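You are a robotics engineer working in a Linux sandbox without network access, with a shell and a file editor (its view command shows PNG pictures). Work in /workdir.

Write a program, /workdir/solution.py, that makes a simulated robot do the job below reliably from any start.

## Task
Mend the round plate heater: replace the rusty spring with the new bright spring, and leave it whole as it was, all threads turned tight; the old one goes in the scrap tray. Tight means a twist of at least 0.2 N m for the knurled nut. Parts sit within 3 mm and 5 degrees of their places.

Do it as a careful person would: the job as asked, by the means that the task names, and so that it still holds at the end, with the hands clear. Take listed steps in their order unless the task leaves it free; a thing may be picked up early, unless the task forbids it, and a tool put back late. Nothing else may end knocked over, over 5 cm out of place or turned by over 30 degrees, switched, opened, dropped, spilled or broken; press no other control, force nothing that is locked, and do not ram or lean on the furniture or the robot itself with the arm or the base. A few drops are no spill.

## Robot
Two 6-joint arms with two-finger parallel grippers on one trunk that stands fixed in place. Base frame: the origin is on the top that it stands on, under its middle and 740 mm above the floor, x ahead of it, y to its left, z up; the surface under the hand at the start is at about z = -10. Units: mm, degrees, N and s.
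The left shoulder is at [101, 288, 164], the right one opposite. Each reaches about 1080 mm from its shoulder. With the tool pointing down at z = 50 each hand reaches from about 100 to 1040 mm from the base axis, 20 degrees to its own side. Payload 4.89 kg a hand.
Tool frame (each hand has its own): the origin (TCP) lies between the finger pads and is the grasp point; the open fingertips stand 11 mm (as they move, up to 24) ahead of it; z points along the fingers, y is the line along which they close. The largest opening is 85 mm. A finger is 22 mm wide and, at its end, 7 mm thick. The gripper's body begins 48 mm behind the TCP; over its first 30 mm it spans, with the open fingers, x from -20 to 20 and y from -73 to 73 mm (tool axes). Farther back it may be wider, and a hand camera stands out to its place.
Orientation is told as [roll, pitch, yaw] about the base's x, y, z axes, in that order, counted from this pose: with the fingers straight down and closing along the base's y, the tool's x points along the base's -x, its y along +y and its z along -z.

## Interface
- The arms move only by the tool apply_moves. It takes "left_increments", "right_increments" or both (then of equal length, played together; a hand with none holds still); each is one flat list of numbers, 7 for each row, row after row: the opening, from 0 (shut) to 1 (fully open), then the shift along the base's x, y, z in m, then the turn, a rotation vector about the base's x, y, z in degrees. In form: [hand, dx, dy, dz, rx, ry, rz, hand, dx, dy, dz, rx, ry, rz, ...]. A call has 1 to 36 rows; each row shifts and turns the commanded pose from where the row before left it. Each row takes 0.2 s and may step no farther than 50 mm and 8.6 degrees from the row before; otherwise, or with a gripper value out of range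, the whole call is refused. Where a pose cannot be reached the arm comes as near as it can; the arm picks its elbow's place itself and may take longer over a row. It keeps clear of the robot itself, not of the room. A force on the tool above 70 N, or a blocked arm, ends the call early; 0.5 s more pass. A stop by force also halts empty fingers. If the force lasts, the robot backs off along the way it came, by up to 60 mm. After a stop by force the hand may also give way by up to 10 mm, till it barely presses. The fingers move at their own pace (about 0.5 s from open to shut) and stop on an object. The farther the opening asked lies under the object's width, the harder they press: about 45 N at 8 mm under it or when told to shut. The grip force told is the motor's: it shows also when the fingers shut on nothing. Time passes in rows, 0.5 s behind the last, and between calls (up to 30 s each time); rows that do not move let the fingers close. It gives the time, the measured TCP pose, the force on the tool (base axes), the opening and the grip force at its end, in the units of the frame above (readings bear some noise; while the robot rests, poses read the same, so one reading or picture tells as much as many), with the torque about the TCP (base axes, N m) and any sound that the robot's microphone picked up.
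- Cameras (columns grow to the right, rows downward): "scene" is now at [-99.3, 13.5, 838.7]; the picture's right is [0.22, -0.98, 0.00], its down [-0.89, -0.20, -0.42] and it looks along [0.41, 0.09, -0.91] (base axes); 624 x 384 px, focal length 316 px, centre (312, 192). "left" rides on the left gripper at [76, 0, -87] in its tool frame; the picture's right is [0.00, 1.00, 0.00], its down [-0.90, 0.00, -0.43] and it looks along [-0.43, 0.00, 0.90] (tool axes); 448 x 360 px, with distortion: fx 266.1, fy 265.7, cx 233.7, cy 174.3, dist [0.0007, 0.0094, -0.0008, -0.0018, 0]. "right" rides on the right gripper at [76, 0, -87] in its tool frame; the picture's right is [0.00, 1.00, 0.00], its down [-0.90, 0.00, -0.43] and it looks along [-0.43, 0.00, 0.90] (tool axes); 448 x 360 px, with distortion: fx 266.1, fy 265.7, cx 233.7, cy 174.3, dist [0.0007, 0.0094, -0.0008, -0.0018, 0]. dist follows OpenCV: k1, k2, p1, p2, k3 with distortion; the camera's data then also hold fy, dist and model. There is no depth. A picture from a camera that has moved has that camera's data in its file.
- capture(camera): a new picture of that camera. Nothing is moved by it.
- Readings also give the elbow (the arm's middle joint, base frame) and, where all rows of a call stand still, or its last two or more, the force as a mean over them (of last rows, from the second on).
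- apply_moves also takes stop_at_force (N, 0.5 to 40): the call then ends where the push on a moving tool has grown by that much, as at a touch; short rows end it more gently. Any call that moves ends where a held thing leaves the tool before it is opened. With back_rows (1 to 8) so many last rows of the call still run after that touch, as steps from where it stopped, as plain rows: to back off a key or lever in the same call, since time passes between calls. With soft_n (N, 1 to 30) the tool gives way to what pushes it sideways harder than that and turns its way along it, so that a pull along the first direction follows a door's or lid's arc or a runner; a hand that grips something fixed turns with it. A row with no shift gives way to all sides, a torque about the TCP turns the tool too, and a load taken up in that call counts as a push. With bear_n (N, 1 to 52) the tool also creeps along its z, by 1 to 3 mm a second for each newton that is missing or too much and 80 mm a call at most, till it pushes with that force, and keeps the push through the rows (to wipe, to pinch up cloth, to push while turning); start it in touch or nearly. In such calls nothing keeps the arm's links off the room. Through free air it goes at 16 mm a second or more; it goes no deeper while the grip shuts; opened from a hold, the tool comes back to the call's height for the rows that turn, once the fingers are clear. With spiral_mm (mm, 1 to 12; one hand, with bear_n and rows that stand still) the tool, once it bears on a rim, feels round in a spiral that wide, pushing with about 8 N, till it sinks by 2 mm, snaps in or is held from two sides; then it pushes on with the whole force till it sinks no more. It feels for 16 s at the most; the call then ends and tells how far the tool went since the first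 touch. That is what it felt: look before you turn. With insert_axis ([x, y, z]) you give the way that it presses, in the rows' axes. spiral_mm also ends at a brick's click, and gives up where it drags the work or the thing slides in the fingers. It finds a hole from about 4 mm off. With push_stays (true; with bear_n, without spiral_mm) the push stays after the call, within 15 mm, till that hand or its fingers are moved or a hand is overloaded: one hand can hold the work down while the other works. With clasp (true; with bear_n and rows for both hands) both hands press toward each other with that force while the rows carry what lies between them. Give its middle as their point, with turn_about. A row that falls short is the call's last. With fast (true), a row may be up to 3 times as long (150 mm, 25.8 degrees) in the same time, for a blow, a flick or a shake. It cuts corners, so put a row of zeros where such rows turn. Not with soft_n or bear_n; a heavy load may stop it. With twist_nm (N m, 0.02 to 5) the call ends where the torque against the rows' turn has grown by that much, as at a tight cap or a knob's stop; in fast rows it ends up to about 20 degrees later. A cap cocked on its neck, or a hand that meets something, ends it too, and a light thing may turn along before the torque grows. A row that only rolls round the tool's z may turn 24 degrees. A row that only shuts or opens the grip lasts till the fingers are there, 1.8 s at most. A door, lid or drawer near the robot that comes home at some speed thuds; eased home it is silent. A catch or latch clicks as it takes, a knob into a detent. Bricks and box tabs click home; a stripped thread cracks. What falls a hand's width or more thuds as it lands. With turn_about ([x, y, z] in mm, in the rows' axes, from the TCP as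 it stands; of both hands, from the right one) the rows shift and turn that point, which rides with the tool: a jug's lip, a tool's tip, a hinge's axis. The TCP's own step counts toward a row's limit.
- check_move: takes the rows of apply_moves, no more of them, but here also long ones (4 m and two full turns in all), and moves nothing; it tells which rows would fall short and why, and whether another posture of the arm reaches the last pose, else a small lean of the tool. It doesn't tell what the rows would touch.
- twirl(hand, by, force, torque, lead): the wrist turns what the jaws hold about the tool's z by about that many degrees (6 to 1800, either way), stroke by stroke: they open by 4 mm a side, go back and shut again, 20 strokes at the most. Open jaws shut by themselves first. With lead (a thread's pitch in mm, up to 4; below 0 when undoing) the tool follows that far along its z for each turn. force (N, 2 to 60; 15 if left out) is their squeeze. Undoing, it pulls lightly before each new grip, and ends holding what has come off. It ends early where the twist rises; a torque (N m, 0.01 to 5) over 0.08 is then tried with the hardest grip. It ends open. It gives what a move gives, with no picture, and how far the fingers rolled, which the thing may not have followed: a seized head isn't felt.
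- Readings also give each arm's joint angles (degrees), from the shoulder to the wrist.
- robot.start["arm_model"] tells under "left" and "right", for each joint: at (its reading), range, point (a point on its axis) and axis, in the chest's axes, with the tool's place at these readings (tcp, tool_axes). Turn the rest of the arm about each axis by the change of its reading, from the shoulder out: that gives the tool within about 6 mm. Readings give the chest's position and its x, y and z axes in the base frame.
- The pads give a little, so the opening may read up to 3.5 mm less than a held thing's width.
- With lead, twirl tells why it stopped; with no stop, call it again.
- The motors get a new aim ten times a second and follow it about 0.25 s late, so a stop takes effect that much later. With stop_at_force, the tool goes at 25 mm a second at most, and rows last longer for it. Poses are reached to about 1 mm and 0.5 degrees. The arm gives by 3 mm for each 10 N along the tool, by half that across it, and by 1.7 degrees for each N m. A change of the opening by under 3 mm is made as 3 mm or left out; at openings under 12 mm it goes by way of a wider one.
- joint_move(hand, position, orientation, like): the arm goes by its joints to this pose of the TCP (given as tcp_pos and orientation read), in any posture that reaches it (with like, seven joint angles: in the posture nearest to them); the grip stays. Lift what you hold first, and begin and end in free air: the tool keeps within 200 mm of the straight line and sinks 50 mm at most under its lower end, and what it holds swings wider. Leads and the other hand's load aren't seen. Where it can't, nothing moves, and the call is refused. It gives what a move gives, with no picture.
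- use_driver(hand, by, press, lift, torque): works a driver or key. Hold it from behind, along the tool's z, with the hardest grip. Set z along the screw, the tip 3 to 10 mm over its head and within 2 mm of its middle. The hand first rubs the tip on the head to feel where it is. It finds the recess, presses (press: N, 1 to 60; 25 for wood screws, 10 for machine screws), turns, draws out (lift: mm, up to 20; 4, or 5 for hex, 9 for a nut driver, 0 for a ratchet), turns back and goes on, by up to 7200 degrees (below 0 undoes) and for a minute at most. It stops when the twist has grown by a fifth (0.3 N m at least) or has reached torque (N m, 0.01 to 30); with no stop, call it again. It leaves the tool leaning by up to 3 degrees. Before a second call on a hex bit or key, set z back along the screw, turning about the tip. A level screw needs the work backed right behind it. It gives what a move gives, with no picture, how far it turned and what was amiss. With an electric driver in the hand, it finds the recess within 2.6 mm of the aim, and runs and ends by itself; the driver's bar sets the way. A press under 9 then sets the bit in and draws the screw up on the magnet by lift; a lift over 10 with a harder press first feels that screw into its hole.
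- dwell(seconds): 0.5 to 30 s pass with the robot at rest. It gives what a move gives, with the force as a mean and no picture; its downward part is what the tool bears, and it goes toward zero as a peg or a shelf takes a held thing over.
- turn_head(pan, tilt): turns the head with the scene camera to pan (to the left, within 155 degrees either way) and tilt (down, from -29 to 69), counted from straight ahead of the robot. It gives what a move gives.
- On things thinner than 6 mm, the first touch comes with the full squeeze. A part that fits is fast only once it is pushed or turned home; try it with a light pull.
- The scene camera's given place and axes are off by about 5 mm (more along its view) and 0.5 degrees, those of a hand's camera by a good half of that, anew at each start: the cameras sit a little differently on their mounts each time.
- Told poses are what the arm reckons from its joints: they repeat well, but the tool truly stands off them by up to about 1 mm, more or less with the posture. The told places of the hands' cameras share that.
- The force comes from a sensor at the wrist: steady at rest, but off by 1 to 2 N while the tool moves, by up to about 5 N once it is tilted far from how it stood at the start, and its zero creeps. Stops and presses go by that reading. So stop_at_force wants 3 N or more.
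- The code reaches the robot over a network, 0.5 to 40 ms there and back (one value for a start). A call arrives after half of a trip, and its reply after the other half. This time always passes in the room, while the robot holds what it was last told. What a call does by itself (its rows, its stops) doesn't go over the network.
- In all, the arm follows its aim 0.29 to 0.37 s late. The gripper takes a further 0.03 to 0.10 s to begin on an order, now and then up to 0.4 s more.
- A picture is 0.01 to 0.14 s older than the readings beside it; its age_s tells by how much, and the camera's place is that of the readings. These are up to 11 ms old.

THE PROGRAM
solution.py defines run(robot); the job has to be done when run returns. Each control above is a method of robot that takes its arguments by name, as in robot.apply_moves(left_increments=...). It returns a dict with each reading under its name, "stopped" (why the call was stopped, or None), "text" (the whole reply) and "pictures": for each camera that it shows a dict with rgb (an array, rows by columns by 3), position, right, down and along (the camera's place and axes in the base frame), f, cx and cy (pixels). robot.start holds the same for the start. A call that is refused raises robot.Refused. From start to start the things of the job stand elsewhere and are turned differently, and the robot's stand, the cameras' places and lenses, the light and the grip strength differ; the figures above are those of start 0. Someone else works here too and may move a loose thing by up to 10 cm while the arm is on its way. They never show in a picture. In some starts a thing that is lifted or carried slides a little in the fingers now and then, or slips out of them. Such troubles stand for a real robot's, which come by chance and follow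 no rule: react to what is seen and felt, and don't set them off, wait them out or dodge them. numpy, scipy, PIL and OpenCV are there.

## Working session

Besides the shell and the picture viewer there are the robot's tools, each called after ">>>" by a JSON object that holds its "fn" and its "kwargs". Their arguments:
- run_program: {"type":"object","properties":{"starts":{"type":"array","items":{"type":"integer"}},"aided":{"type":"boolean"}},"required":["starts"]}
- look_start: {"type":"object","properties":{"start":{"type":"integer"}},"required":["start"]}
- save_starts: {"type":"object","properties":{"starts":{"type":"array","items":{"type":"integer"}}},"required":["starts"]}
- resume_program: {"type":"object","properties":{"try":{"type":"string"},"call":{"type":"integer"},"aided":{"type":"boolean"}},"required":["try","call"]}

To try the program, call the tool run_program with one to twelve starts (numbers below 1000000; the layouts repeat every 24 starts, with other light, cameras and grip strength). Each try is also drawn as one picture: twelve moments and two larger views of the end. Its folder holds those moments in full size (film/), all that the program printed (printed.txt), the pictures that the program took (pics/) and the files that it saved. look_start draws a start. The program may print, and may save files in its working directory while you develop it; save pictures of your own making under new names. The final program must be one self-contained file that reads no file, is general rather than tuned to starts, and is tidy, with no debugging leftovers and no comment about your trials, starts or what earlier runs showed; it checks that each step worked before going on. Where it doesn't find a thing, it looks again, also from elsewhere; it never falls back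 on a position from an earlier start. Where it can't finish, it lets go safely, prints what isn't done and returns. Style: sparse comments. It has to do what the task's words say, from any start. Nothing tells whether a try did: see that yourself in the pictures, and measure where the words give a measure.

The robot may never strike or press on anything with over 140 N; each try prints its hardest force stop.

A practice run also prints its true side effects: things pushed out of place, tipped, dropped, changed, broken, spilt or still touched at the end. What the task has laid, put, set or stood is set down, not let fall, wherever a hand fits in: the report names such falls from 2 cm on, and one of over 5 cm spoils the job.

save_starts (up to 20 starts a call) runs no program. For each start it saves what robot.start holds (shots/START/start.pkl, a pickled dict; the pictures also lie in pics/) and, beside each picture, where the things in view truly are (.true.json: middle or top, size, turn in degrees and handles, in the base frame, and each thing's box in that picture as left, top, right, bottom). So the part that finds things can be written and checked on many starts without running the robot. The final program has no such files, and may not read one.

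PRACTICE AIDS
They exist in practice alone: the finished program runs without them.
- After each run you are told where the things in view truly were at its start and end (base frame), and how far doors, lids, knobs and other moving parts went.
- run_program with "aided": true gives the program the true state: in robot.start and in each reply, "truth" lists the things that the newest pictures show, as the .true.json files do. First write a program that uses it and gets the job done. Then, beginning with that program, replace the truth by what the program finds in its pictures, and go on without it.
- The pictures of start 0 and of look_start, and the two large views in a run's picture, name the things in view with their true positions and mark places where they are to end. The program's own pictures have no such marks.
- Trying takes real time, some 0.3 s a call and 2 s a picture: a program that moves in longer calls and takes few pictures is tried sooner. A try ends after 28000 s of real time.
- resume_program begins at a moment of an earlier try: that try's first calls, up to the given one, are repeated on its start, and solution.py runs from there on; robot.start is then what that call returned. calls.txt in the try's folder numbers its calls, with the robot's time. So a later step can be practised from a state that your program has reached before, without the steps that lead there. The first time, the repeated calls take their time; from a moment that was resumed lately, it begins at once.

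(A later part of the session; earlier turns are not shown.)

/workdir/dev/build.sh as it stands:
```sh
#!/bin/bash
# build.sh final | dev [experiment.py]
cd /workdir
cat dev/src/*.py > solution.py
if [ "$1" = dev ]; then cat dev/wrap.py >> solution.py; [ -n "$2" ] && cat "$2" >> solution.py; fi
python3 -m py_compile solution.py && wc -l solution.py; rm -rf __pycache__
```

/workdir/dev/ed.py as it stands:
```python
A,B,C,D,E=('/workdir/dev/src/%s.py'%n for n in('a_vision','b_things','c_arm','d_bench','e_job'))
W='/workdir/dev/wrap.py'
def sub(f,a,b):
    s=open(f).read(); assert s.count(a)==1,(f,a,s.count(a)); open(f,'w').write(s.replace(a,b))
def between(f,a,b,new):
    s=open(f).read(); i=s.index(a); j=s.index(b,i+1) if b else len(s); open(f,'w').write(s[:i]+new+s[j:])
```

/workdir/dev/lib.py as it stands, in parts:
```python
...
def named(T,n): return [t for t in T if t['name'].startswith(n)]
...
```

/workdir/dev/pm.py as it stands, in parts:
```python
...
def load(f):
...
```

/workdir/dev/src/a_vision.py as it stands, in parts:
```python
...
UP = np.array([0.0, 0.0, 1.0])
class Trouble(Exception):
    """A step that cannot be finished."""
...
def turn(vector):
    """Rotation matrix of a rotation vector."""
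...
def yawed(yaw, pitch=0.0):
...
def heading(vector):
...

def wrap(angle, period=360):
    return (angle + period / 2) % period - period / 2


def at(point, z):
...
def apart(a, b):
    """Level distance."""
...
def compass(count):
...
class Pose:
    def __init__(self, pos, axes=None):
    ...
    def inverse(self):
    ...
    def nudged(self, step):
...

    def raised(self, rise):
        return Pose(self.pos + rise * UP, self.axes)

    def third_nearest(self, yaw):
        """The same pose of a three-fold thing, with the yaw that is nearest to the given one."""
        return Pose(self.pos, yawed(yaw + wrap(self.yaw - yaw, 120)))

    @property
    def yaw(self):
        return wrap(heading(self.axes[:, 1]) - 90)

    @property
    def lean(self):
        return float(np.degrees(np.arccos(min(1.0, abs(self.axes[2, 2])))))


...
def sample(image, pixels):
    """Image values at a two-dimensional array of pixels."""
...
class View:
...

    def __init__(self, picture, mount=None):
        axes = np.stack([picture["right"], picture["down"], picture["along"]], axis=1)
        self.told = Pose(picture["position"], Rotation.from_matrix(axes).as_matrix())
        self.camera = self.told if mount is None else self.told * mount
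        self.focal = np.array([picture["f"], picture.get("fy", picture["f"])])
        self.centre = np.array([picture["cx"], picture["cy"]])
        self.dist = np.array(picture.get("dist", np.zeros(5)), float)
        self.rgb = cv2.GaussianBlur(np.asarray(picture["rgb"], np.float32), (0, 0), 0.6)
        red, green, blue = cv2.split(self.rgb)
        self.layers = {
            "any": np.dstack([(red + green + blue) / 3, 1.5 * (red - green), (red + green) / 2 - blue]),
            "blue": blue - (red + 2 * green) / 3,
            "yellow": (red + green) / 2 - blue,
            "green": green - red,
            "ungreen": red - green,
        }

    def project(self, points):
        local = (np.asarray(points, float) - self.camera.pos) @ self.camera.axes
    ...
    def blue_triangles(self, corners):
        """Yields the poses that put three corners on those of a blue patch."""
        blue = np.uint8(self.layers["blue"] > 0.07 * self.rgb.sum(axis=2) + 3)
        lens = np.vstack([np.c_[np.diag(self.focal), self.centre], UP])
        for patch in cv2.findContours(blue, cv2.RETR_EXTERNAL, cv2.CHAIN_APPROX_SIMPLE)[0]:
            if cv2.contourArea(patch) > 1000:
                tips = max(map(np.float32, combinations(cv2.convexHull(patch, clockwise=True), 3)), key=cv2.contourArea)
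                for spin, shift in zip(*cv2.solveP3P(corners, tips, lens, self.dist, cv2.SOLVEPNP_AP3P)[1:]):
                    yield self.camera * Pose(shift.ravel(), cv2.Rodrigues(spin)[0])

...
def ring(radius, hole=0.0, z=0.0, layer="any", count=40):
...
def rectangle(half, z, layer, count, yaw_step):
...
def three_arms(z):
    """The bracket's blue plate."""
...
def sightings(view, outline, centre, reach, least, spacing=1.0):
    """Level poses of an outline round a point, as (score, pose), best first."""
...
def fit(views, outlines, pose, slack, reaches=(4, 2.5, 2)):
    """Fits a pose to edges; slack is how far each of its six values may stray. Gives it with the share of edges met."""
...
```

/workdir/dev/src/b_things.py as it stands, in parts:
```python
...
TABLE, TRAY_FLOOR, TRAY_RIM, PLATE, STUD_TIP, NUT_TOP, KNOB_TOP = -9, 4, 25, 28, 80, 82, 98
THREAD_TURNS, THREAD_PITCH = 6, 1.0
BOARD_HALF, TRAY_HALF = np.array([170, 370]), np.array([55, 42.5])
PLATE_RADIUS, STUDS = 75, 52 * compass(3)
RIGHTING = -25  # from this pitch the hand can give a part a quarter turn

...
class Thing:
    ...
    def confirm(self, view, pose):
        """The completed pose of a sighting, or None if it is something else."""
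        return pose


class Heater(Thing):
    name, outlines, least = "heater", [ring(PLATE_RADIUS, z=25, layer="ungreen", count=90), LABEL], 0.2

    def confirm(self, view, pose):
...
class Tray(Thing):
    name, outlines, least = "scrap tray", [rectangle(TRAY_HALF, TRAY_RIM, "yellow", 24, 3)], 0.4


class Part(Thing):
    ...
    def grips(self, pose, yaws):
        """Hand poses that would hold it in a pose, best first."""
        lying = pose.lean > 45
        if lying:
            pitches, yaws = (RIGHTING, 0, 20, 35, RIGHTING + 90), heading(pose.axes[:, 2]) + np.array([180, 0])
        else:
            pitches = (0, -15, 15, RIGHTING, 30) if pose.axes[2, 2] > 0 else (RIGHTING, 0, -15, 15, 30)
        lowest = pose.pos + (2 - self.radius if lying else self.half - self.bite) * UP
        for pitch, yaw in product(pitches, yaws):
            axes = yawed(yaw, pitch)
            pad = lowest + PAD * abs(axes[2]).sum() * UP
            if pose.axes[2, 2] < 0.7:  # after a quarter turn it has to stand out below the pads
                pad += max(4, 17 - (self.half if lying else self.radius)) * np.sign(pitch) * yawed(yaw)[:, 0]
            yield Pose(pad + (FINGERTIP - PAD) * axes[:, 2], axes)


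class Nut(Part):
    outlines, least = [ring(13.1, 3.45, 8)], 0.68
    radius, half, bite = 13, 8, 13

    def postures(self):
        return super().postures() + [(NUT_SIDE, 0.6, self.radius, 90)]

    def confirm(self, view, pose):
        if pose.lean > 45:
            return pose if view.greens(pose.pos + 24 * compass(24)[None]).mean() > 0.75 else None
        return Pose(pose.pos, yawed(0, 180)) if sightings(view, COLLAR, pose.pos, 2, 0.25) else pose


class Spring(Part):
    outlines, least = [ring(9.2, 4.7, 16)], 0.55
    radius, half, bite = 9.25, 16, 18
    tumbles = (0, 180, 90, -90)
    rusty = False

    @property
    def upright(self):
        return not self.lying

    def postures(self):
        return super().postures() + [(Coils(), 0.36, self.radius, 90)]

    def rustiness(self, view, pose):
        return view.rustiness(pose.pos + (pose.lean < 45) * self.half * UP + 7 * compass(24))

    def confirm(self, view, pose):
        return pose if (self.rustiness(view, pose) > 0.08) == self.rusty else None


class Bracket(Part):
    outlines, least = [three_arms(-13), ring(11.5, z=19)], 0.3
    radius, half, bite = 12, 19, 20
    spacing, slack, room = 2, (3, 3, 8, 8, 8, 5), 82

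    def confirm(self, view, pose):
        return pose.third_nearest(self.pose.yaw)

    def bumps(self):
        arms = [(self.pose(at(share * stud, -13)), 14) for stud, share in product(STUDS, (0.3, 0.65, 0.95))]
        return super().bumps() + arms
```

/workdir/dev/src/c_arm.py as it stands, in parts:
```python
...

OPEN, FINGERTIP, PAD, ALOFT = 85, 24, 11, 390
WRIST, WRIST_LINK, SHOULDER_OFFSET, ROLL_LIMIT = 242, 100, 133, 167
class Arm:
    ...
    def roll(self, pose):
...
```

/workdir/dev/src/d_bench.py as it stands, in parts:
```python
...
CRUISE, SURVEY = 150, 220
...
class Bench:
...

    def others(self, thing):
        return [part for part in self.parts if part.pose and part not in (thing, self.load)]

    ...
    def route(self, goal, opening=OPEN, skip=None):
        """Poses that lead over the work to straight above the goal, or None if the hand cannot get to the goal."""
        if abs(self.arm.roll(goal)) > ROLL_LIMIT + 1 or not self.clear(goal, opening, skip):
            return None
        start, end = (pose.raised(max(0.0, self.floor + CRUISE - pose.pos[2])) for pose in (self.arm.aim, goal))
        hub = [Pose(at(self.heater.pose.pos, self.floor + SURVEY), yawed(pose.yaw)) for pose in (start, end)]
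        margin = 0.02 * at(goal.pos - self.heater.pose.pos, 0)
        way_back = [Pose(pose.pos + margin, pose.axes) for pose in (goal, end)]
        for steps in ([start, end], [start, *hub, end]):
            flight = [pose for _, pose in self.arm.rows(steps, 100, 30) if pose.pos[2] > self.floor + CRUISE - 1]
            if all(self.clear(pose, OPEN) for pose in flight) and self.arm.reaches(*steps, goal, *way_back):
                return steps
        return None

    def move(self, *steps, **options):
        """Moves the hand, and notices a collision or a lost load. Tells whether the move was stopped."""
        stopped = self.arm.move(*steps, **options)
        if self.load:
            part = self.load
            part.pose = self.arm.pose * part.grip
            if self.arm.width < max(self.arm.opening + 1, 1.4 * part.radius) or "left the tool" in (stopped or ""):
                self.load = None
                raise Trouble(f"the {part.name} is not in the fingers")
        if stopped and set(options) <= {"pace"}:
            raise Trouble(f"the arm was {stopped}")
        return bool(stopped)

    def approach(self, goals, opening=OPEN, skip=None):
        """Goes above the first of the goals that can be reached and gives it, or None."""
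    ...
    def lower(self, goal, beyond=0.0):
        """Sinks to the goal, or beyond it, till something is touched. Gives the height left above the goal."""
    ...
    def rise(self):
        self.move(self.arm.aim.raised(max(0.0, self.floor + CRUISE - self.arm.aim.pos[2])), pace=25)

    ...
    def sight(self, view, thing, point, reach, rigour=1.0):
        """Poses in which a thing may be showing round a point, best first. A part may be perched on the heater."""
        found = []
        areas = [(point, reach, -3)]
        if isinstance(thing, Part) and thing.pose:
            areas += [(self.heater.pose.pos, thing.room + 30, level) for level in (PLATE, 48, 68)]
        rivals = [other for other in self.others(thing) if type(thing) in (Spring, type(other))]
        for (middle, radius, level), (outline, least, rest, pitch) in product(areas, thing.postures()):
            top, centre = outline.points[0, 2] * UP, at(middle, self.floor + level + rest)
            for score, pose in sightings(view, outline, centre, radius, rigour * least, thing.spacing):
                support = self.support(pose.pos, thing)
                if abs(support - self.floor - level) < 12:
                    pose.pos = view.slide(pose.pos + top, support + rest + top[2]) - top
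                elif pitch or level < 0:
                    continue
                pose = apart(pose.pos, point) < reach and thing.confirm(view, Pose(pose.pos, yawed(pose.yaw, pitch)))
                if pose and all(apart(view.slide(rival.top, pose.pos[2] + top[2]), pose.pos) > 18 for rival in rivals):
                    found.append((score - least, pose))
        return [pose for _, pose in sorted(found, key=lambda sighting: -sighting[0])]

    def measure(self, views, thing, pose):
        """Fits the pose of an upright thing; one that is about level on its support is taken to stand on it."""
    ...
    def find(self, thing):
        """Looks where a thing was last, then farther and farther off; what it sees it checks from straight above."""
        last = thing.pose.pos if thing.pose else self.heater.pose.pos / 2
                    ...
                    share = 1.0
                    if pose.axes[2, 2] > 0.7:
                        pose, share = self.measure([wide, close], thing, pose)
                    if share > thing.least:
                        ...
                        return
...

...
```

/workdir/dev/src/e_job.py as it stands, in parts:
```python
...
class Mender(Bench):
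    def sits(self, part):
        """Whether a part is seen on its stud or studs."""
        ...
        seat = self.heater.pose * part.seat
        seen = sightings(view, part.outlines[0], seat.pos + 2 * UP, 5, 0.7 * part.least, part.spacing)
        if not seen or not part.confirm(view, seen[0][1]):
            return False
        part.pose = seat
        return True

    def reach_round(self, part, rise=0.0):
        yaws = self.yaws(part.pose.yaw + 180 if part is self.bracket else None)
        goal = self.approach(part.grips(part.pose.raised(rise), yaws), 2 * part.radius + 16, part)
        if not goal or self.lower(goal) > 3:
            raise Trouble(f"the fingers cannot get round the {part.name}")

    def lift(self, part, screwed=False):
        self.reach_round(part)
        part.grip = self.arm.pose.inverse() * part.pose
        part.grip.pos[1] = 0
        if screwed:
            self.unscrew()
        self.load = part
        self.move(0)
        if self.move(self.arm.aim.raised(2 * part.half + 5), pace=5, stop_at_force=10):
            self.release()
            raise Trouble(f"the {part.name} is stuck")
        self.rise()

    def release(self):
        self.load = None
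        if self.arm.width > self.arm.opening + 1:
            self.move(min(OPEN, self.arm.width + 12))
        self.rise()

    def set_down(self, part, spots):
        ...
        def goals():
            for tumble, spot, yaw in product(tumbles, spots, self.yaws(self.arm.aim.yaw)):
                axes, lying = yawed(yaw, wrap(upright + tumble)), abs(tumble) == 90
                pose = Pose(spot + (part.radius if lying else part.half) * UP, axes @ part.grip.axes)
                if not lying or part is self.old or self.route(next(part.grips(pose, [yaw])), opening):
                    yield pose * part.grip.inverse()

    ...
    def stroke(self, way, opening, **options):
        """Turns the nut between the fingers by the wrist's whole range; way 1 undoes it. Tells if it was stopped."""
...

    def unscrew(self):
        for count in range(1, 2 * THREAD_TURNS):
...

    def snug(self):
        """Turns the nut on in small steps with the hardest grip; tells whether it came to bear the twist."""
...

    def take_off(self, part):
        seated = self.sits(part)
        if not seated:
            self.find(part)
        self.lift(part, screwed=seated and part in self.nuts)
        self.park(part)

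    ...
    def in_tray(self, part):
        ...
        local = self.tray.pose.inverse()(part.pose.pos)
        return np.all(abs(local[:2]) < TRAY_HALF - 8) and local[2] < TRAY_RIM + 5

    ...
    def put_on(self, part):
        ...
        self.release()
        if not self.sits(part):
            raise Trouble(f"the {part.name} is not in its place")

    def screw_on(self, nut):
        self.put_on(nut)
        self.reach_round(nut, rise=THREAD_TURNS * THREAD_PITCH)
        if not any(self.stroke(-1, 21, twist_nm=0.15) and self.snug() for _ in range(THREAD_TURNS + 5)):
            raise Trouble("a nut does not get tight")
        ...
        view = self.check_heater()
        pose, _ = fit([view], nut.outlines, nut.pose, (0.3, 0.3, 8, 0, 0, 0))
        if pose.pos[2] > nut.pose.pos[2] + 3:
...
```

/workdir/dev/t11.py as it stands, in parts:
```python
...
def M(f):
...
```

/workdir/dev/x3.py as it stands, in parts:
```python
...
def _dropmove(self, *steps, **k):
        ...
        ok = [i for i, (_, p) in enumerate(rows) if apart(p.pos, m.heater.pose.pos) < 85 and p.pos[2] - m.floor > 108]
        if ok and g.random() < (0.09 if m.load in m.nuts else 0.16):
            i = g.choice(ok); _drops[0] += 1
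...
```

```bash
cd /workdir/dev && python3 - <<'E'
from ed import *
sub(A,"""        return Pose(self.pos, yawed(yaw + wrap(self.yaw - yaw, 120)))
""","""        return Pose(self.pos, self.axes @ yawed(120 * round((yaw - self.yaw) / 120)))
""")
sub(A,"""def wrap(angle, period=360):
    return (angle + period / 2) % period - period / 2
""","""def wrap(angle):
    return (angle + 180) % 360 - 180
""")
sub(A,"""            "ungreen": red - green,
        }
""","""            "ungreen": red - green,
        }
        self.blues = np.uint8(self.layers["blue"] > 0.07 * (red + green + blue) + 3)
""")
sub(A,"""        blue = np.uint8(self.layers["blue"] > 0.07 * self.rgb.sum(axis=2) + 3)
""","")
sub(A,"cv2.findContours(blue,","cv2.findContours(self.blues,")
sub(A,"""    def __init__(self, picture, mount=None):""","""    def __init__(self, picture, mount=None):""")

sub(B,"""        \"\"\"The completed pose of a sighting, or None if it is something else.\"\"\"
        return pose
""","""        \"\"\"The completed pose of a sighting, or None if it is something else.\"\"\"
        return pose

    def tumbled(self, view):
        \"\"\"Sightings in any other posture.\"\"\"
        return []
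""")
sub(B,"""[rectangle(TRAY_HALF, TRAY_RIM, "yellow", 24, 3)], 0.4
""","""[rectangle(TRAY_HALF, TRAY_RIM, "yellow", 24, 3)], 0.4
    slack = (5, 5, 5, 8, 8, 5)
""")
sub(B,"""            yield Pose(pad + (FINGERTIP - PAD) * axes[:, 2], axes)
""","""            yield Pose(pad, axes) * PAD_TO_HAND
""")
sub(B,"""RIGHTING = -25 ""","""FINGERTIP, PAD = 24, 11  # how far the shut fingers reach ahead, and half of their width
PAD_TO_HAND = Pose((FINGERTIP - PAD) * UP)
RIGHTING = -25 """)
sub(C,"OPEN, FINGERTIP, PAD, ALOFT = 85, 24, 11, 390","OPEN, ALOFT = 85, 390")
sub(B,"radius, half, bite = 13, 8, 13","radius, foot, half, bite = 13, 13, 8, 13")
sub(B,"radius, half, bite = 9.25, 16, 18","radius, foot, half, bite = 9.25, 9.25, 16, 18")
between(B,"class Bracket(Part):",None,'''class Bracket(Part):
    outlines, least = [three_arms(-13), ring(11.5, z=19)], 0.3
    radius, foot, half, bite = 12, 37, 19, 20
    spacing, slack, room = 2, (3, 3, 8, 8, 8, 5), 82
    tumbles = (0, -40)

    def confirm(self, view, pose):
        return pose.third_nearest(self.pose.yaw)

    def tumbled(self, view):
        for pose in view.blue_triangles(63 * compass(3) - 16 * UP):
            pose, share = fit([view], self.outlines[:1], pose, (8, 8, 15, 15, 15, 8), (12, 6, 3, 2))
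            knob_hidden = sample(view.blues, view.project(pose([[-13 * UP]]))).any()
            if share > 0.5 and pose.lean > 5:
                yield share, pose * Pose(-32 * UP, turn([180, 0, 0])) if knob_hidden else self.confirm(view, pose)

    def bumps(self):
        arms = [at(share * stud, -13) for stud, share in product(STUDS, (0.3, 0.65, 0.95))]
        return [(top + self.pose.lean / 5 * UP, 14) for top in self.pose([self.half * UP, *arms])]

    def grips(self, pose, yaws):
        if pose.lean < 5:
            return super().grips(pose, yaws)
        way = heading(pose.axes[:, 2])
        if pose.axes[2, 2] < 0:
            raised_arm = max(pose(STUDS - 16 * UP), key=lambda end: end[2])
            return [Pose(raised_arm, yawed(way + 180, RIGHTING)) * PAD_TO_HAND]
        knob = pose((self.half - self.bite + PAD) * UP)
        return [Pose(knob, yawed(way + 90 - 90 * side, side * (pose.lean - less))) * PAD_TO_HAND
                for less, side in product((0, 25), (1, -1))]
''')

sub(D,"""    def others(self, thing):""","""    @property
    def cruise(self):
        \"\"\"The height at which the hand and its load pass over everything.\"\"\"
        return self.floor + (SURVEY if self.load is self.bracket and self.load.pose.lean > 5 else CRUISE)

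    def others(self, thing):""")
sub(D,"pose.raised(max(0.0, self.floor + CRUISE - pose.pos[2])) for pose in","pose.raised(max(0.0, self.cruise - pose.pos[2])) for pose in")
sub(D,"max(0.0, self.floor + CRUISE - self.arm.aim.pos[2])","max(0.0, self.cruise - self.arm.aim.pos[2])")
sub(D,"""                self.load = None
""","""                self.load, part.pose = None, Pose(at(part.pose.pos, self.floor), yawed(part.pose.yaw))
""")
sub(D,"""        found = []
        areas =""","""        found = [(score - thing.least, pose) for score, pose in thing.tumbled(view)
                 if apart(pose.pos, point) < reach and 0 < pose.pos[2] - self.floor < 120]
        areas =""")
sub(D,"if pose.axes[2, 2] > 0.7:\n                        pose, share","if pose.axes[2, 2] > 0.2:\n                        pose, share")

between(E,"        seen = sightings(view, part.outlines[0], seat.pos + 2","    def release(self):",'''        seen = sightings(view, part.outlines[0], seat.pos + 2 * UP, 5, 0.7 * part.least, part.spacing)
        pose = seen and part.confirm(view, seen[0][1])
        if pose and part is self.bracket:
            pose, _ = fit([view], part.outlines, pose, part.slack, (8, 3, 2))
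        if not pose or pose.lean > 5 or pose.pos[2] > seat.pos[2] + 10:
            return False
        part.pose = seat
        return True

    def reach_round(self, part):
        yaws = self.yaws(part.pose.yaw + 180 if part is self.bracket else None)
        goal = self.approach(part.grips(part.pose, yaws), 2 * (part.radius + 8 - self.failures), part)
        if not goal or self.lower(goal) > 3:
            raise Trouble(f"the fingers cannot get round the {part.name}")

    def lift(self, part):
        self.reach_round(part)
        part.grip = self.arm.pose.inverse() * part.pose
        part.grip.pos[1] = 0
        if part in self.nuts and apart(self.heater.pose(STUDS), part.pose.pos).min() < 5:
            self.unscrew(part)
        self.load = part
        self.move(0)
        if self.move(self.arm.aim.raised(2 * part.half + 5), pace=5, stop_at_force=10):
            self.release()
            raise Trouble(f"the {part.name} is stuck")
        self.rise()

''')
sub(E,"""                axes, lying = yawed(yaw, wrap(upright + tumble)), abs(tumble) == 90
                pose = Pose(spot + (part.radius if lying else part.half) * UP, axes @ part.grip.axes)
                if not lying or part is self.old""","""                rest = abs(yawed(0, tumble)[2]) @ (part.foot, 0, part.half)
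                pose = Pose(spot + rest * UP, yawed(yaw, wrap(upright + tumble)) @ part.grip.axes)
                if abs(tumble) != 90 or part is self.old""")
between(E,"    def unscrew(self):","    def snug(self):",'''    def unscrew(self, nut):
        """Whole strokes while the nut is surely on its thread, then short ones till a light pull lifts it."""
        while nut.strokes <= THREAD_TURNS:
            nut.strokes += 1
            self.stroke(1, 16)
        for _ in range(60):
            self.move(16)
            held = self.arm.aim
            if not self.move(held.raised(4), pace=1, stop_at_force=5):
                return
            self.move(held)
            if self.arm.roll(held) < ROLL_LIMIT - 20:
                self.move(held.nudged([0, 0, 0.1, 0, 0, 20]))
            else:
                self.move(2 * Nut.radius + 8, held.nudged([0, 0, -0.6, 0, 0, -300]))
        raise Trouble("a nut does not come off")

''')
sub(E,"""        seated = self.sits(part)
        if not seated:
            self.find(part)
        self.lift(part, screwed=seated and part in self.nuts)
""","""        if not self.sits(part):
            self.find(part)
        elif part in self.nuts:
            part.pose = part.pose.raised(min(part.strokes, THREAD_TURNS) * THREAD_PITCH)
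        self.lift(part)
""")
sub(E,"""        self.reach_round(nut, rise=THREAD_TURNS * THREAD_PITCH)
""","""        nut.pose = nut.pose.raised(THREAD_TURNS * THREAD_PITCH)
        self.reach_round(nut)
""")
sub(E,"""        pose, _ = fit([view], nut.outlines, nut.pose, (0.3""","""        nut.pose = self.heater.pose * nut.seat
        pose, _ = fit([view], nut.outlines, nut.pose, (0.3""")
sub(E,"local[2] < TRAY_RIM + 5","local[2] < TRAY_RIM + 10")
sub(B,"""    radius, foot, half, bite = 13, 13, 8, 13
""","""    radius, foot, half, bite = 13, 13, 8, 13
    strokes = 0
""")
E
cat > t17.py <<'E'
from t11 import *
import re
out=[]
for f in sorted(glob.glob('runs/02[036]_start*/log.txt')):
    L=open(f).read().split('\n');n=0
    for i,l in enumerate(L):
        if '> find scrap' in l:
            k=next(j for j in range(i,len(L)) if '< find' in L[j] or '! find' in L[j])
            mm=[x for x in (re.search(r'fit \[v(\d+),v(\d+)\]',y) for y in L[i:k]) if x]
            if not mm: continue
            _,w,_=M(f[:-7]+'v%03d.pkl'%int(mm[-1][1]));m,v,r=M(f[:-7]+'v%03d.pkl'%int(mm[-1][2]))
            t=[t for t in named(r['truth'],'scrap') if 'centre' in t]
            if not t: continue
            t=t[0];c=np.array(t['centre'])
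            p=m.sight(v,m.tray,c,20)[0];p,s=m.measure([w,v],m.tray,p)
            out.append((t['tilt'],round(p.lean,1),round(float(s),2),(p(12.5*UP)-c).round(1).tolist(),f[14:-8]))
out.sort()
print(len(out));print(*[o for o in out if o[0] or o[1]],sep='\n');Z=[o for o in out if not o[0]];print(min(o[2] for o in Z),np.abs([o[3] for o in Z]).max(axis=0))
E
cd .. && python3 dev/t17.py
```

```text
100
(5, 4.6, 1.0, [-0.4, -0.3, -0.5], '3004')
(5, 5.4, 1.0, [-0.5, -0.3, -0.2], '3004')
(6, 6.9, 1.0, [0.2, 0.1, -0.7], '107')
(6, 6.9, 1.0, [0.6, -0.4, -0.6], '107')
(6, 6.9, 1.0, [0.6, -0.3, -0.3], '107')
(6, 7.0, 1.0, [0.6, -0.4, -0.8], '107')
(6, 7.3, 0.95, [0.5, -0.4, -0.8], '107')
(6, 7.4, 0.95, [0.6, -0.0, -1.0], '107')
(7, 6.8, 0.96, [0.4, -0.7, -0.8], '3021')
(7, 6.9, 1.0, [-0.7, -0.1, -0.4], '117')
(7, 6.9, 1.0, [-0.3, -0.1, -0.3], '117')
(7, 6.9, 1.0, [0.5, -0.7, -1.4], '3021')
(7, 7.1, 1.0, [-0.2, -0.6, -0.8], '3021')
(7, 7.2, 1.0, [0.5, -0.8, -0.9], '3021')
(7, 8.4, 0.94, [-0.1, -0.0, -1.0], '117')
(8, 7.9, 0.8, [-0.6, -0.4, -0.9], '114')
(8, 8.2, 0.85, [-0.6, -0.5, -1.0], '114')
(8, 8.3, 0.84, [0.0, -0.7, -1.0], '114')
0.79 [1.8 1.1 1. ]
```

```bash
cd /workdir && python3 - <<'E'
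s=open('dev/x3.py').read()
s=s.replace("if ok and g.random() < (0.09 if m.load in m.nuts else 0.16):","if ok and m.failures < 2 and g.random() < (0.5 if m.load in m.nuts else 1.2 if m.load is m.bracket else 0.7) * (0.08 if k else 0.35):")
open('dev/x3.py','w').write(s)
E
dev/build.sh dev dev/x3.py
cat > dev/dr.sh <<'E'
#!/bin/bash
# drops, what was found after them, and troubles
for d in /workdir/runs/$1_start*; do echo "== ${d##*/}"; python3 - $d/log.txt <<'P'
import sys
L=open(sys.argv[1]).read().split('\n');want=False
for i,l in enumerate(L):
    s=l.strip()
    if s.startswith('DROP'): print(i+1,s);want=True
    elif s.startswith('!') and not L[i-1].strip().startswith(('!','DROP')): print(i+1,'  ',s[:110]);want=True
    elif want and (s.startswith('< find') or s.startswith('< sits True')): print(i+1,'     ',s);want=False
    elif s.startswith('Traceback'): print(*L[i:][-5:],sep='\n')
P
done
E
chmod +x dev/dr.sh
```

```text
1186 solution.py
```

>>> {"fn": "run_program", "kwargs": {"starts": [3000,3001,3002,3003,3004,3006,3007,3008,3010,3013,3021,3023], "aided": true}}

```text
start 3000: the program ran to its end; ended at 413 s after 234 calls; force stops 0; side effects: heater worn was dropped, not set down; picture: runs/030_start3000/film.png
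truly, at the start (base frame, mm): round plate heater middle [357.0, 126.0, 41.0], turned -93.0 degrees; bright spring middle [195.0, 55.0, 18.0], turned -30.0 degrees; spring bracket middle [339.0, 127.0, 81.0], turned -93.0 degrees; knurled nut middle [300.0, 130.0, 76.0], turned -93.0 degrees; knurled nut middle [376.0, 80.0, 76.0], turned -93.0 degrees; knurled nut middle [381.0, 170.0, 76.0], turned -93.0 degrees; scrap tray top [171.0, -29.0, 6.0], turned -176.0 degrees; leaflet middle [618.0, 20.0, 125.0], turned -94.0 degrees; green project board middle [325.0, 13.0, 4.0], turned -92.0 degrees
truly, at the end (base frame, mm): round plate heater middle [356.0, 127.0, 41.0], turned -93.0 degrees; bright spring middle [195.0, 56.0, 18.0], turned -30.0 degrees; bright spring middle [375.0, 81.0, 46.0], turned -93.0 degrees; bright spring middle [380.0, 172.0, 46.0], turned -94.0 degrees; spring bracket middle [304.0, -92.0, 21.0], turned -93.0 degrees; knurled nut middle [230.0, 102.0, 10.0], turned 95.0 degrees; knurled nut middle [370.0, 0.0, 10.0], turned 95.0 degrees; knurled nut middle [403.0, 240.0, 10.0], turned 81.0 degrees; rusty spring middle [276.0, 71.0, 11.0], turned -155.0 degrees; scrap tray top [171.0, -28.0, 6.0], turned -176.0 degrees
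Stopped because the fingers cannot get round the rusty spring. Not done: put the rusty spring in the scrap tray; put on the new spring; put back the bracket; screw nut 1 tight; screw nut 2 tight; screw nut 3 tight.
real 850 s, 234 calls, 36 pictures, 0 refusals

start 3001: the program ran to its end; ended at 960 s after 574 calls; force stops 0; side effects: none; picture: runs/030_start3001/film.png
truly, at the start (base frame, mm): round plate heater middle [332.0, 71.0, 47.0], turned -117.0 degrees; bright spring middle [117.0, 67.0, 14.0], turned 18.0 degrees; bright spring middle [371.0, 102.0, 51.0], turned -117.0 degrees; spring bracket middle [316.0, 80.0, 86.0], turned -117.0 degrees; knurled nut middle [281.0, 98.0, 81.0], turned -117.0 degrees; knurled nut middle [330.0, 22.0, 81.0], turned -117.0 degrees; knurled nut middle [371.0, 102.0, 81.0], turned -117.0 degrees; scrap tray top [270.0, -117.0, 11.0], turned -90.0 degrees; leaflet middle [652.0, 15.0, 130.0], turned -90.0 degrees; scrap tray middle [270.0, -117.0, 19.0], turned -90.0 degrees; green project board middle [370.0, 73.0, 9.0], turned -90.0 degrees
truly, at the end (base frame, mm): round plate heater middle [332.0, 73.0, 47.0], turned -117.0 degrees; bright spring middle [330.0, 23.0, 51.0], turned -117.0 degrees; bright spring middle [371.0, 104.0, 51.0], turned -117.0 degrees; spring bracket middle [317.0, 81.0, 86.0], turned -117.0 degrees; knurled nut middle [281.0, 99.0, 81.0], turned 67.0 degrees; knurled nut middle [330.0, 23.0, 81.0], turned 132.0 degrees; knurled nut middle [371.0, 103.0, 81.0], turned 72.0 degrees; rusty spring middle [269.0, -118.0, 20.0], turned -38.0 degrees; scrap tray top [269.0, -118.0, 11.0], turned -89.0 degrees; box of coloured card middle [7.0, -730.0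, 37.0], turned 180.0 degrees
real 1863 s, 574 calls, 69 pictures, 0 refusals

start 3002: the program ran to its end; ended at 860 s after 522 calls; force stops 0; side effects: none; picture: runs/030_start3002/film.png
truly, at the start (base frame, mm): round plate heater middle [387.0, 28.0, 44.0], turned -137.0 degrees; bright spring middle [166.0, 36.0, 11.0], turned -133.0 degrees; bright spring middle [435.0, 43.0, 48.0], turned -137.0 degrees; spring bracket middle [375.0, 41.0, 83.0], turned -137.0 degrees; knurled nut middle [348.0, 69.0, 78.0], turned -137.0 degrees; knurled nut middle [369.0, -19.0, 78.0], turned -137.0 degrees; knurled nut middle [435.0, 43.0, 78.0], turned -137.0 degrees; scrap tray top [249.0, -149.0, 8.0], turned -30.0 degrees; leaflet middle [602.0, -155.0, 128.0], turned -104.0 degrees; green project board middle [337.0, -29.0, 7.0], turned -104.0 degrees; scrap tray middle [249.0, -149.0, 17.0], turned -30.0 degrees
truly, at the end (base frame, mm): round plate heater middle [387.0, 29.0, 44.0], turned -137.0 degrees; bright spring middle [369.0, -18.0, 48.0], turned -137.0 degrees; bright spring middle [435.0, 45.0, 48.0], turned -137.0 degrees; spring bracket middle [375.0, 41.0, 83.0], turned -137.0 degrees; knurled nut middle [348.0, 70.0, 78.0], turned 68.0 degrees; knurled nut middle [369.0, -17.0, 78.0], turned 29.0 degrees; knurled nut middle [435.0, 44.0, 78.0], turned 68.0 degrees; rusty spring middle [250.0, -150.0, 24.0], turned -136.0 degrees; scrap tray top [249.0, -149.0, 8.0], turned -30.0 degrees
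real 1887 s, 522 calls, 54 pictures, 0 refusals

start 3003: the program ran to its end; ended at 1276 s after 1910 calls; force stops 0; side effects: none; picture: runs/030_start3003/film.png
truly, at the start (base frame, mm): round plate heater middle [381.0, 79.0, 43.0], turned -103.0 degrees; bright spring middle [259.0, 85.0, 19.0], turned 151.0 degrees; bright spring middle [411.0, 118.0, 47.0], turned -103.0 degrees; spring bracket middle [363.0, 83.0, 82.0], turned -103.0 degrees; knurled nut middle [325.0, 92.0, 77.0], turned -103.0 degrees; knurled nut middle [391.0, 30.0, 77.0], turned -103.0 degrees; knurled nut middle [411.0, 118.0, 77.0], turned -103.0 degrees; scrap tray top [279.0, -65.0, 7.0], turned 11.0 degrees; leaflet middle [649.0, -3.0, 127.0], turned -95.0 degrees; green project board middle [355.0, 35.0, 6.0], turned -97.0 degrees; scrap tray middle [279.0, -65.0, 16.0], turned 11.0 degrees
truly, at the end (base frame, mm): round plate heater middle [378.0, 79.0, 43.0], turned -103.0 degrees; spring bracket middle [360.0, 83.0, 82.0], turned -103.0 degrees; knurled nut middle [323.0, 92.0, 77.0], turned 77.0 degrees; knurled nut middle [388.0, 30.0, 77.0], turned 56.0 degrees; knurled nut middle [549.0, 67.0, 8.0], turned 118.0 degrees; rusty spring middle [279.0, -65.0, 23.0], turned -103.0 degrees; scrap tray top [279.0, -65.0, 7.0], turned 11.0 degrees
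Stopped because the knurled nut was not found. Not done: screw nut 3 tight.
real 2413 s, 1897 calls, 165 pictures, 1126 refusals

start 3004: the program ran to its end; ended at 852 s after 516 calls; force stops 0; side effects: none; picture: runs/030_start3004/film.png
truly, at the start (base frame, mm): round plate heater middle [318.0, -34.0, 43.0], turned -51.0 degrees; bright spring middle [149.0, 49.0, 19.0], turned -65.0 degrees; spring bracket middle [304.0, -45.0, 82.0], turned -51.0 degrees; knurled nut middle [274.0, -69.0, 77.0], turned -51.0 degrees; knurled nut middle [363.0, -56.0, 77.0], turned -51.0 degrees; knurled nut middle [306.0, 15.0, 77.0], turned -51.0 degrees; scrap tray top [122.0, -108.0, 7.0], turned 113.0 degrees; leaflet middle [578.0, -21.0, 127.0], turned -79.0 degrees; green project board middle [280.0, -35.0, 6.0], turned -80.0 degrees
truly, at the end (base frame, mm): round plate heater middle [318.0, -33.0, 43.0], turned -52.0 degrees; bright spring middle [362.0, -55.0, 47.0], turned -52.0 degrees; bright spring middle [306.0, 16.0, 47.0], turned -52.0 degrees; spring bracket middle [304.0, -44.0, 82.0], turned -52.0 degrees; knurled nut middle [273.0, -68.0, 77.0], turned 167.0 degrees; knurled nut middle [362.0, -55.0, 77.0], turned -128.0 degrees; knurled nut middle [306.0, 16.0, 77.0], turned 152.0 degrees; rusty spring middle [121.0, -108.0, 23.0], turned -51.0 degrees; scrap tray top [122.0, -108.0, 7.0], turned 113.0 degrees; box of coloured card middle [82.0, -890.0, 33.0], turned -170.0 degrees
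real 1792 s, 516 calls, 58 pictures, 0 refusals

start 3006: the program ran to its end; ended at 951 s after 561 calls; force stops 0; side effects: none; picture: runs/030_start3006/film.png
truly, at the start (base frame, mm): round plate heater middle [257.0, 46.0, 40.0], turned -113.0 degrees; spring bracket middle [240.0, 53.0, 79.0], turned -113.0 degrees; knurled nut middle [204.0, 68.0, 74.0], turned -113.0 degrees; knurled nut middle [258.0, -4.0, 74.0], turned -113.0 degrees; knurled nut middle [294.0, 79.0, 74.0], turned -113.0 degrees; scrap tray top [138.0, -157.0, 4.0], turned -98.0 degrees; leaflet middle [560.0, -3.0, 124.0], turned -100.0 degrees
truly, at the end (base frame, mm): round plate heater middle [256.0, 47.0, 40.0], turned -113.0 degrees; bright spring middle [258.0, -3.0, 44.0], turned -113.0 degrees; bright spring middle [294.0, 81.0, 44.0], turned -117.0 degrees; spring bracket middle [241.0, 53.0, 79.0], turned -113.0 degrees; knurled nut middle [204.0, 69.0, 74.0], turned 47.0 degrees; knurled nut middle [258.0, -3.0, 74.0], turned 45.0 degrees; knurled nut middle [293.0, 80.0, 74.0], turned 113.0 degrees; rusty spring middle [137.0, -158.0, 20.0], turned -113.0 degrees; scrap tray top [138.0, -157.0, 4.0], turned -98.0 degrees
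real 1913 s, 561 calls, 65 pictures, 5 refusals

start 3007: the program ran to its end; ended at 812 s after 478 calls; force stops 0; side effects: none; picture: runs/030_start3007/film.png
truly, at the start (base frame, mm): round plate heater middle [378.0, 75.0, 48.0], turned -88.0 degrees; bright spring middle [258.0, 128.0, 25.0], turned 72.0 degrees; bright spring middle [401.0, 31.0, 53.0], turned -88.0 degrees; bright spring middle [398.0, 121.0, 53.0], turned -88.0 degrees; spring bracket middle [360.0, 74.0, 88.0], turned -88.0 degrees; knurled nut middle [321.0, 73.0, 83.0], turned -88.0 degrees; knurled nut middle [401.0, 31.0, 83.0], turned -88.0 degrees; knurled nut middle [398.0, 121.0, 83.0], turned -88.0 degrees; scrap tray top [251.0, -128.0, 13.0], turned -93.0 degrees; leaflet middle [646.0, 37.0, 132.0], turned -92.0 degrees; scrap tray middle [251.0, -128.0, 21.0], turned -93.0 degrees; green project board middle [360.0, 57.0, 11.0], turned -93.0 degrees
truly, at the end (base frame, mm): round plate heater middle [376.0, 75.0, 48.0], turned -89.0 degrees; bright spring middle [398.0, 30.0, 53.0], turned -89.0 degrees; bright spring middle [396.0, 120.0, 53.0], turned -89.0 degrees; spring bracket middle [359.0, 75.0, 88.0], turned -88.0 degrees; knurled nut middle [319.0, 74.0, 83.0], turned 117.0 degrees; knurled nut middle [398.0, 30.0, 83.0], turned 71.0 degrees; knurled nut middle [464.0, 112.0, 21.0], turned 84.0 degrees; rusty spring middle [252.0, -129.0, 29.0], turned -88.0 degrees; scrap tray top [251.0, -128.0, 13.0], turned -93.0 degrees; box of coloured card middle [-35.0, -722.0, 39.0], turned 177.0 degrees
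Stopped because the fingers cannot get round the knurled nut. Not done: screw nut 3 tight.
real 1616 s, 478 calls, 68 pictures, 0 refusals

start 3008: the program ran to its end; ended at 918 s after 530 calls; force stops 0; side effects: none; picture: runs/030_start3008/film.png
truly, at the start (base frame, mm): round plate heater middle [293.0, 84.0, 40.0], turned -101.0 degrees; bright spring middle [244.0, -13.0, 16.0], turned -5.0 degrees; spring bracket middle [275.0, 87.0, 79.0], turned -101.0 degrees; knurled nut middle [237.0, 95.0, 74.0], turned -101.0 degrees; knurled nut middle [305.0, 35.0, 74.0], turned -101.0 degrees; knurled nut middle [322.0, 124.0, 74.0], turned -101.0 degrees; scrap tray top [179.0, -131.0, 4.0], turned -104.0 degrees; leaflet middle [633.0, -18.0, 124.0], turned -99.0 degrees; green project board middle [321.0, 31.0, 3.0], turned -104.0 degrees
truly, at the end (base frame, mm): round plate heater middle [292.0, 83.0, 40.0], turned -101.0 degrees; bright spring middle [304.0, 35.0, 44.0], turned -101.0 degrees; bright spring middle [322.0, 123.0, 44.0], turned -101.0 degrees; spring bracket middle [273.0, 87.0, 79.0], turned -101.0 degrees; knurled nut middle [236.0, 94.0, 74.0], turned 61.0 degrees; knurled nut middle [304.0, 35.0, 74.0], turned 59.0 degrees; knurled nut middle [322.0, 124.0, 74.0], turned 95.0 degrees; rusty spring middle [178.0, -130.0, 20.0], turned -101.0 degrees; scrap tray top [179.0, -131.0, 4.0], turned -104.0 degrees
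real 1902 s, 530 calls, 61 pictures, 0 refusals

start 3010: the program ran to its end; ended at 850 s after 481 calls; force stops 0; side effects: none; picture: runs/030_start3010/film.png
truly, at the start (base frame, mm): round plate heater middle [289.0, 42.0, 48.0], turned -72.0 degrees; bright spring middle [170.0, 154.0, 24.0], turned 35.0 degrees; spring bracket middle [272.0, 36.0, 87.0], turned -72.0 degrees; knurled nut middle [235.0, 24.0, 82.0], turned -72.0 degrees; knurled nut middle [323.0, 5.0, 82.0], turned -72.0 degrees; knurled nut middle [295.0, 91.0, 82.0], turned -72.0 degrees; scrap tray top [162.0, -122.0, 12.0], turned -101.0 degrees; leaflet middle [586.0, 10.0, 132.0], turned -99.0 degrees
truly, at the end (base frame, mm): round plate heater middle [288.0, 41.0, 48.0], turned -72.0 degrees; bright spring middle [322.0, 4.0, 52.0], turned -72.0 degrees; bright spring middle [294.0, 91.0, 52.0], turned -72.0 degrees; spring bracket middle [270.0, 35.0, 87.0], turned -72.0 degrees; knurled nut middle [234.0, 24.0, 82.0], turned 129.0 degrees; knurled nut middle [322.0, 5.0, 82.0], turned 132.0 degrees; knurled nut middle [294.0, 90.0, 82.0], turned 112.0 degrees; rusty spring middle [161.0, -122.0, 28.0], turned -70.0 degrees; scrap tray top [162.0, -122.0, 12.0], turned -101.0 degrees
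real 1777 s, 481 calls, 55 pictures, 0 refusals

start 3013: the program ran to its end; ended at 837 s after 494 calls; force stops 0; side effects: none; picture: runs/030_start3013/film.png
truly, at the start (base frame, mm): round plate heater middle [301.0, 41.0, 39.0], turned -106.0 degrees; bright spring middle [117.0, 87.0, 15.0], turned -128.0 degrees; spring bracket middle [284.0, 46.0, 78.0], turned -106.0 degrees; knurled nut middle [247.0, 57.0, 73.0], turned -106.0 degrees; knurled nut middle [309.0, -8.0, 73.0], turned -106.0 degrees; knurled nut middle [334.0, 78.0, 73.0], turned -106.0 degrees; scrap tray top [132.0, -59.0, 3.0], turned 88.0 degrees; leaflet middle [565.0, -34.0, 123.0], turned -94.0 degrees
truly, at the end (base frame, mm): round plate heater middle [300.0, 41.0, 39.0], turned -107.0 degrees; bright spring middle [307.0, -8.0, 43.0], turned -107.0 degrees; bright spring middle [334.0, 77.0, 43.0], turned -106.0 degrees; spring bracket middle [283.0, 47.0, 78.0], turned -106.0 degrees; knurled nut middle [246.0, 58.0, 73.0], turned 138.0 degrees; knurled nut middle [307.0, -8.0, 73.0], turned 49.0 degrees; knurled nut middle [457.0, 27.0, -2.0], turned 15.0 degrees; rusty spring middle [130.0, -59.0, 19.0], turned -106.0 degrees; scrap tray top [132.0, -59.0, 3.0], turned 88.0 degrees
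Stopped because the fingers cannot get round the knurled nut. Not done: screw nut 3 tight.
real 1669 s, 494 calls, 65 pictures, 2 refusals

start 3021: the program ran to its end; ended at 877 s after 562 calls; force stops 0; side effects: none; picture: runs/030_start3021/film.png
truly, at the start (base frame, mm): round plate heater middle [376.0, 175.0, 41.0], turned -123.0 degrees; bright spring middle [216.0, 250.0, 17.0], turned 171.0 degrees; bright spring middle [369.0, 126.0, 45.0], turned -123.0 degrees; bright spring middle [419.0, 201.0, 45.0], turned -123.0 degrees; spring bracket middle [361.0, 185.0, 80.0], turned -123.0 degrees; knurled nut middle [329.0, 206.0, 75.0], turned -123.0 degrees; knurled nut middle [369.0, 126.0, 75.0], turned -123.0 degrees; knurled nut middle [419.0, 201.0, 75.0], turned -123.0 degrees; scrap tray top [139.0, 117.0, 4.0], turned 115.0 degrees; leaflet middle [593.0, 43.0, 125.0], turned -98.0 degrees; green project board middle [318.0, 124.0, 3.0], turned -99.0 degrees; scrap tray middle [138.0, 118.0, 13.0], turned 115.0 degrees
truly, at the end (base frame, mm): round plate heater middle [376.0, 174.0, 41.0], turned -125.0 degrees; bright spring middle [367.0, 125.0, 45.0], turned -125.0 degrees; bright spring middle [418.0, 199.0, 45.0], turned -125.0 degrees; spring bracket middle [359.0, 184.0, 80.0], turned -125.0 degrees; knurled nut middle [329.0, 206.0, 75.0], turned 70.0 degrees; knurled nut middle [367.0, 125.0, 75.0], turned 82.0 degrees; knurled nut middle [418.0, 199.0, 75.0], turned 127.0 degrees; rusty spring middle [136.0, 118.0, 20.0], turned -110.0 degrees; scrap tray top [138.0, 118.0, 4.0], turned 115.0 degrees
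real 1905 s, 562 calls, 57 pictures, 52 refusals

start 3023: the program ran to its end; ended at 885 s after 518 calls; force stops 0; side effects: none; picture: runs/030_start3023/film.png
truly, at the start (base frame, mm): round plate heater middle [364.0, 42.0, 43.0], turned -103.0 degrees; bright spring middle [202.0, 67.0, 19.0], turned 4.0 degrees; bright spring middle [395.0, 81.0, 47.0], turned -103.0 degrees; spring bracket middle [346.0, 46.0, 82.0], turned -103.0 degrees; knurled nut middle [308.0, 55.0, 77.0], turned -103.0 degrees; knurled nut middle [374.0, -6.0, 77.0], turned -103.0 degrees; knurled nut middle [395.0, 81.0, 77.0], turned -103.0 degrees; scrap tray top [165.0, -85.0, 7.0], turned 122.0 degrees; leaflet middle [626.0, -8.0, 126.0], turned -96.0 degrees; green project board middle [325.0, -2.0, 5.0], turned -97.0 degrees
truly, at the end (base frame, mm): round plate heater middle [362.0, 43.0, 43.0], turned -103.0 degrees; bright spring middle [307.0, 55.0, 47.0], turned 150.0 degrees; bright spring middle [373.0, -6.0, 47.0], turned -103.0 degrees; bright spring middle [393.0, 82.0, 47.0], turned -103.0 degrees; spring bracket middle [368.0, 53.0, 82.0], turned 137.0 degrees; knurled nut middle [307.0, 56.0, 77.0], turned 70.0 degrees; knurled nut middle [373.0, -6.0, 77.0], turned 47.0 degrees; knurled nut middle [393.0, 82.0, 77.0], turned 125.0 degrees; rusty spring middle [165.0, -85.0, 23.0], turned -103.0 degrees; scrap tray top [165.0, -85.0, 7.0], turned 122.0 degrees
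real 1855 s, 518 calls, 59 pictures, 1 refusals
```

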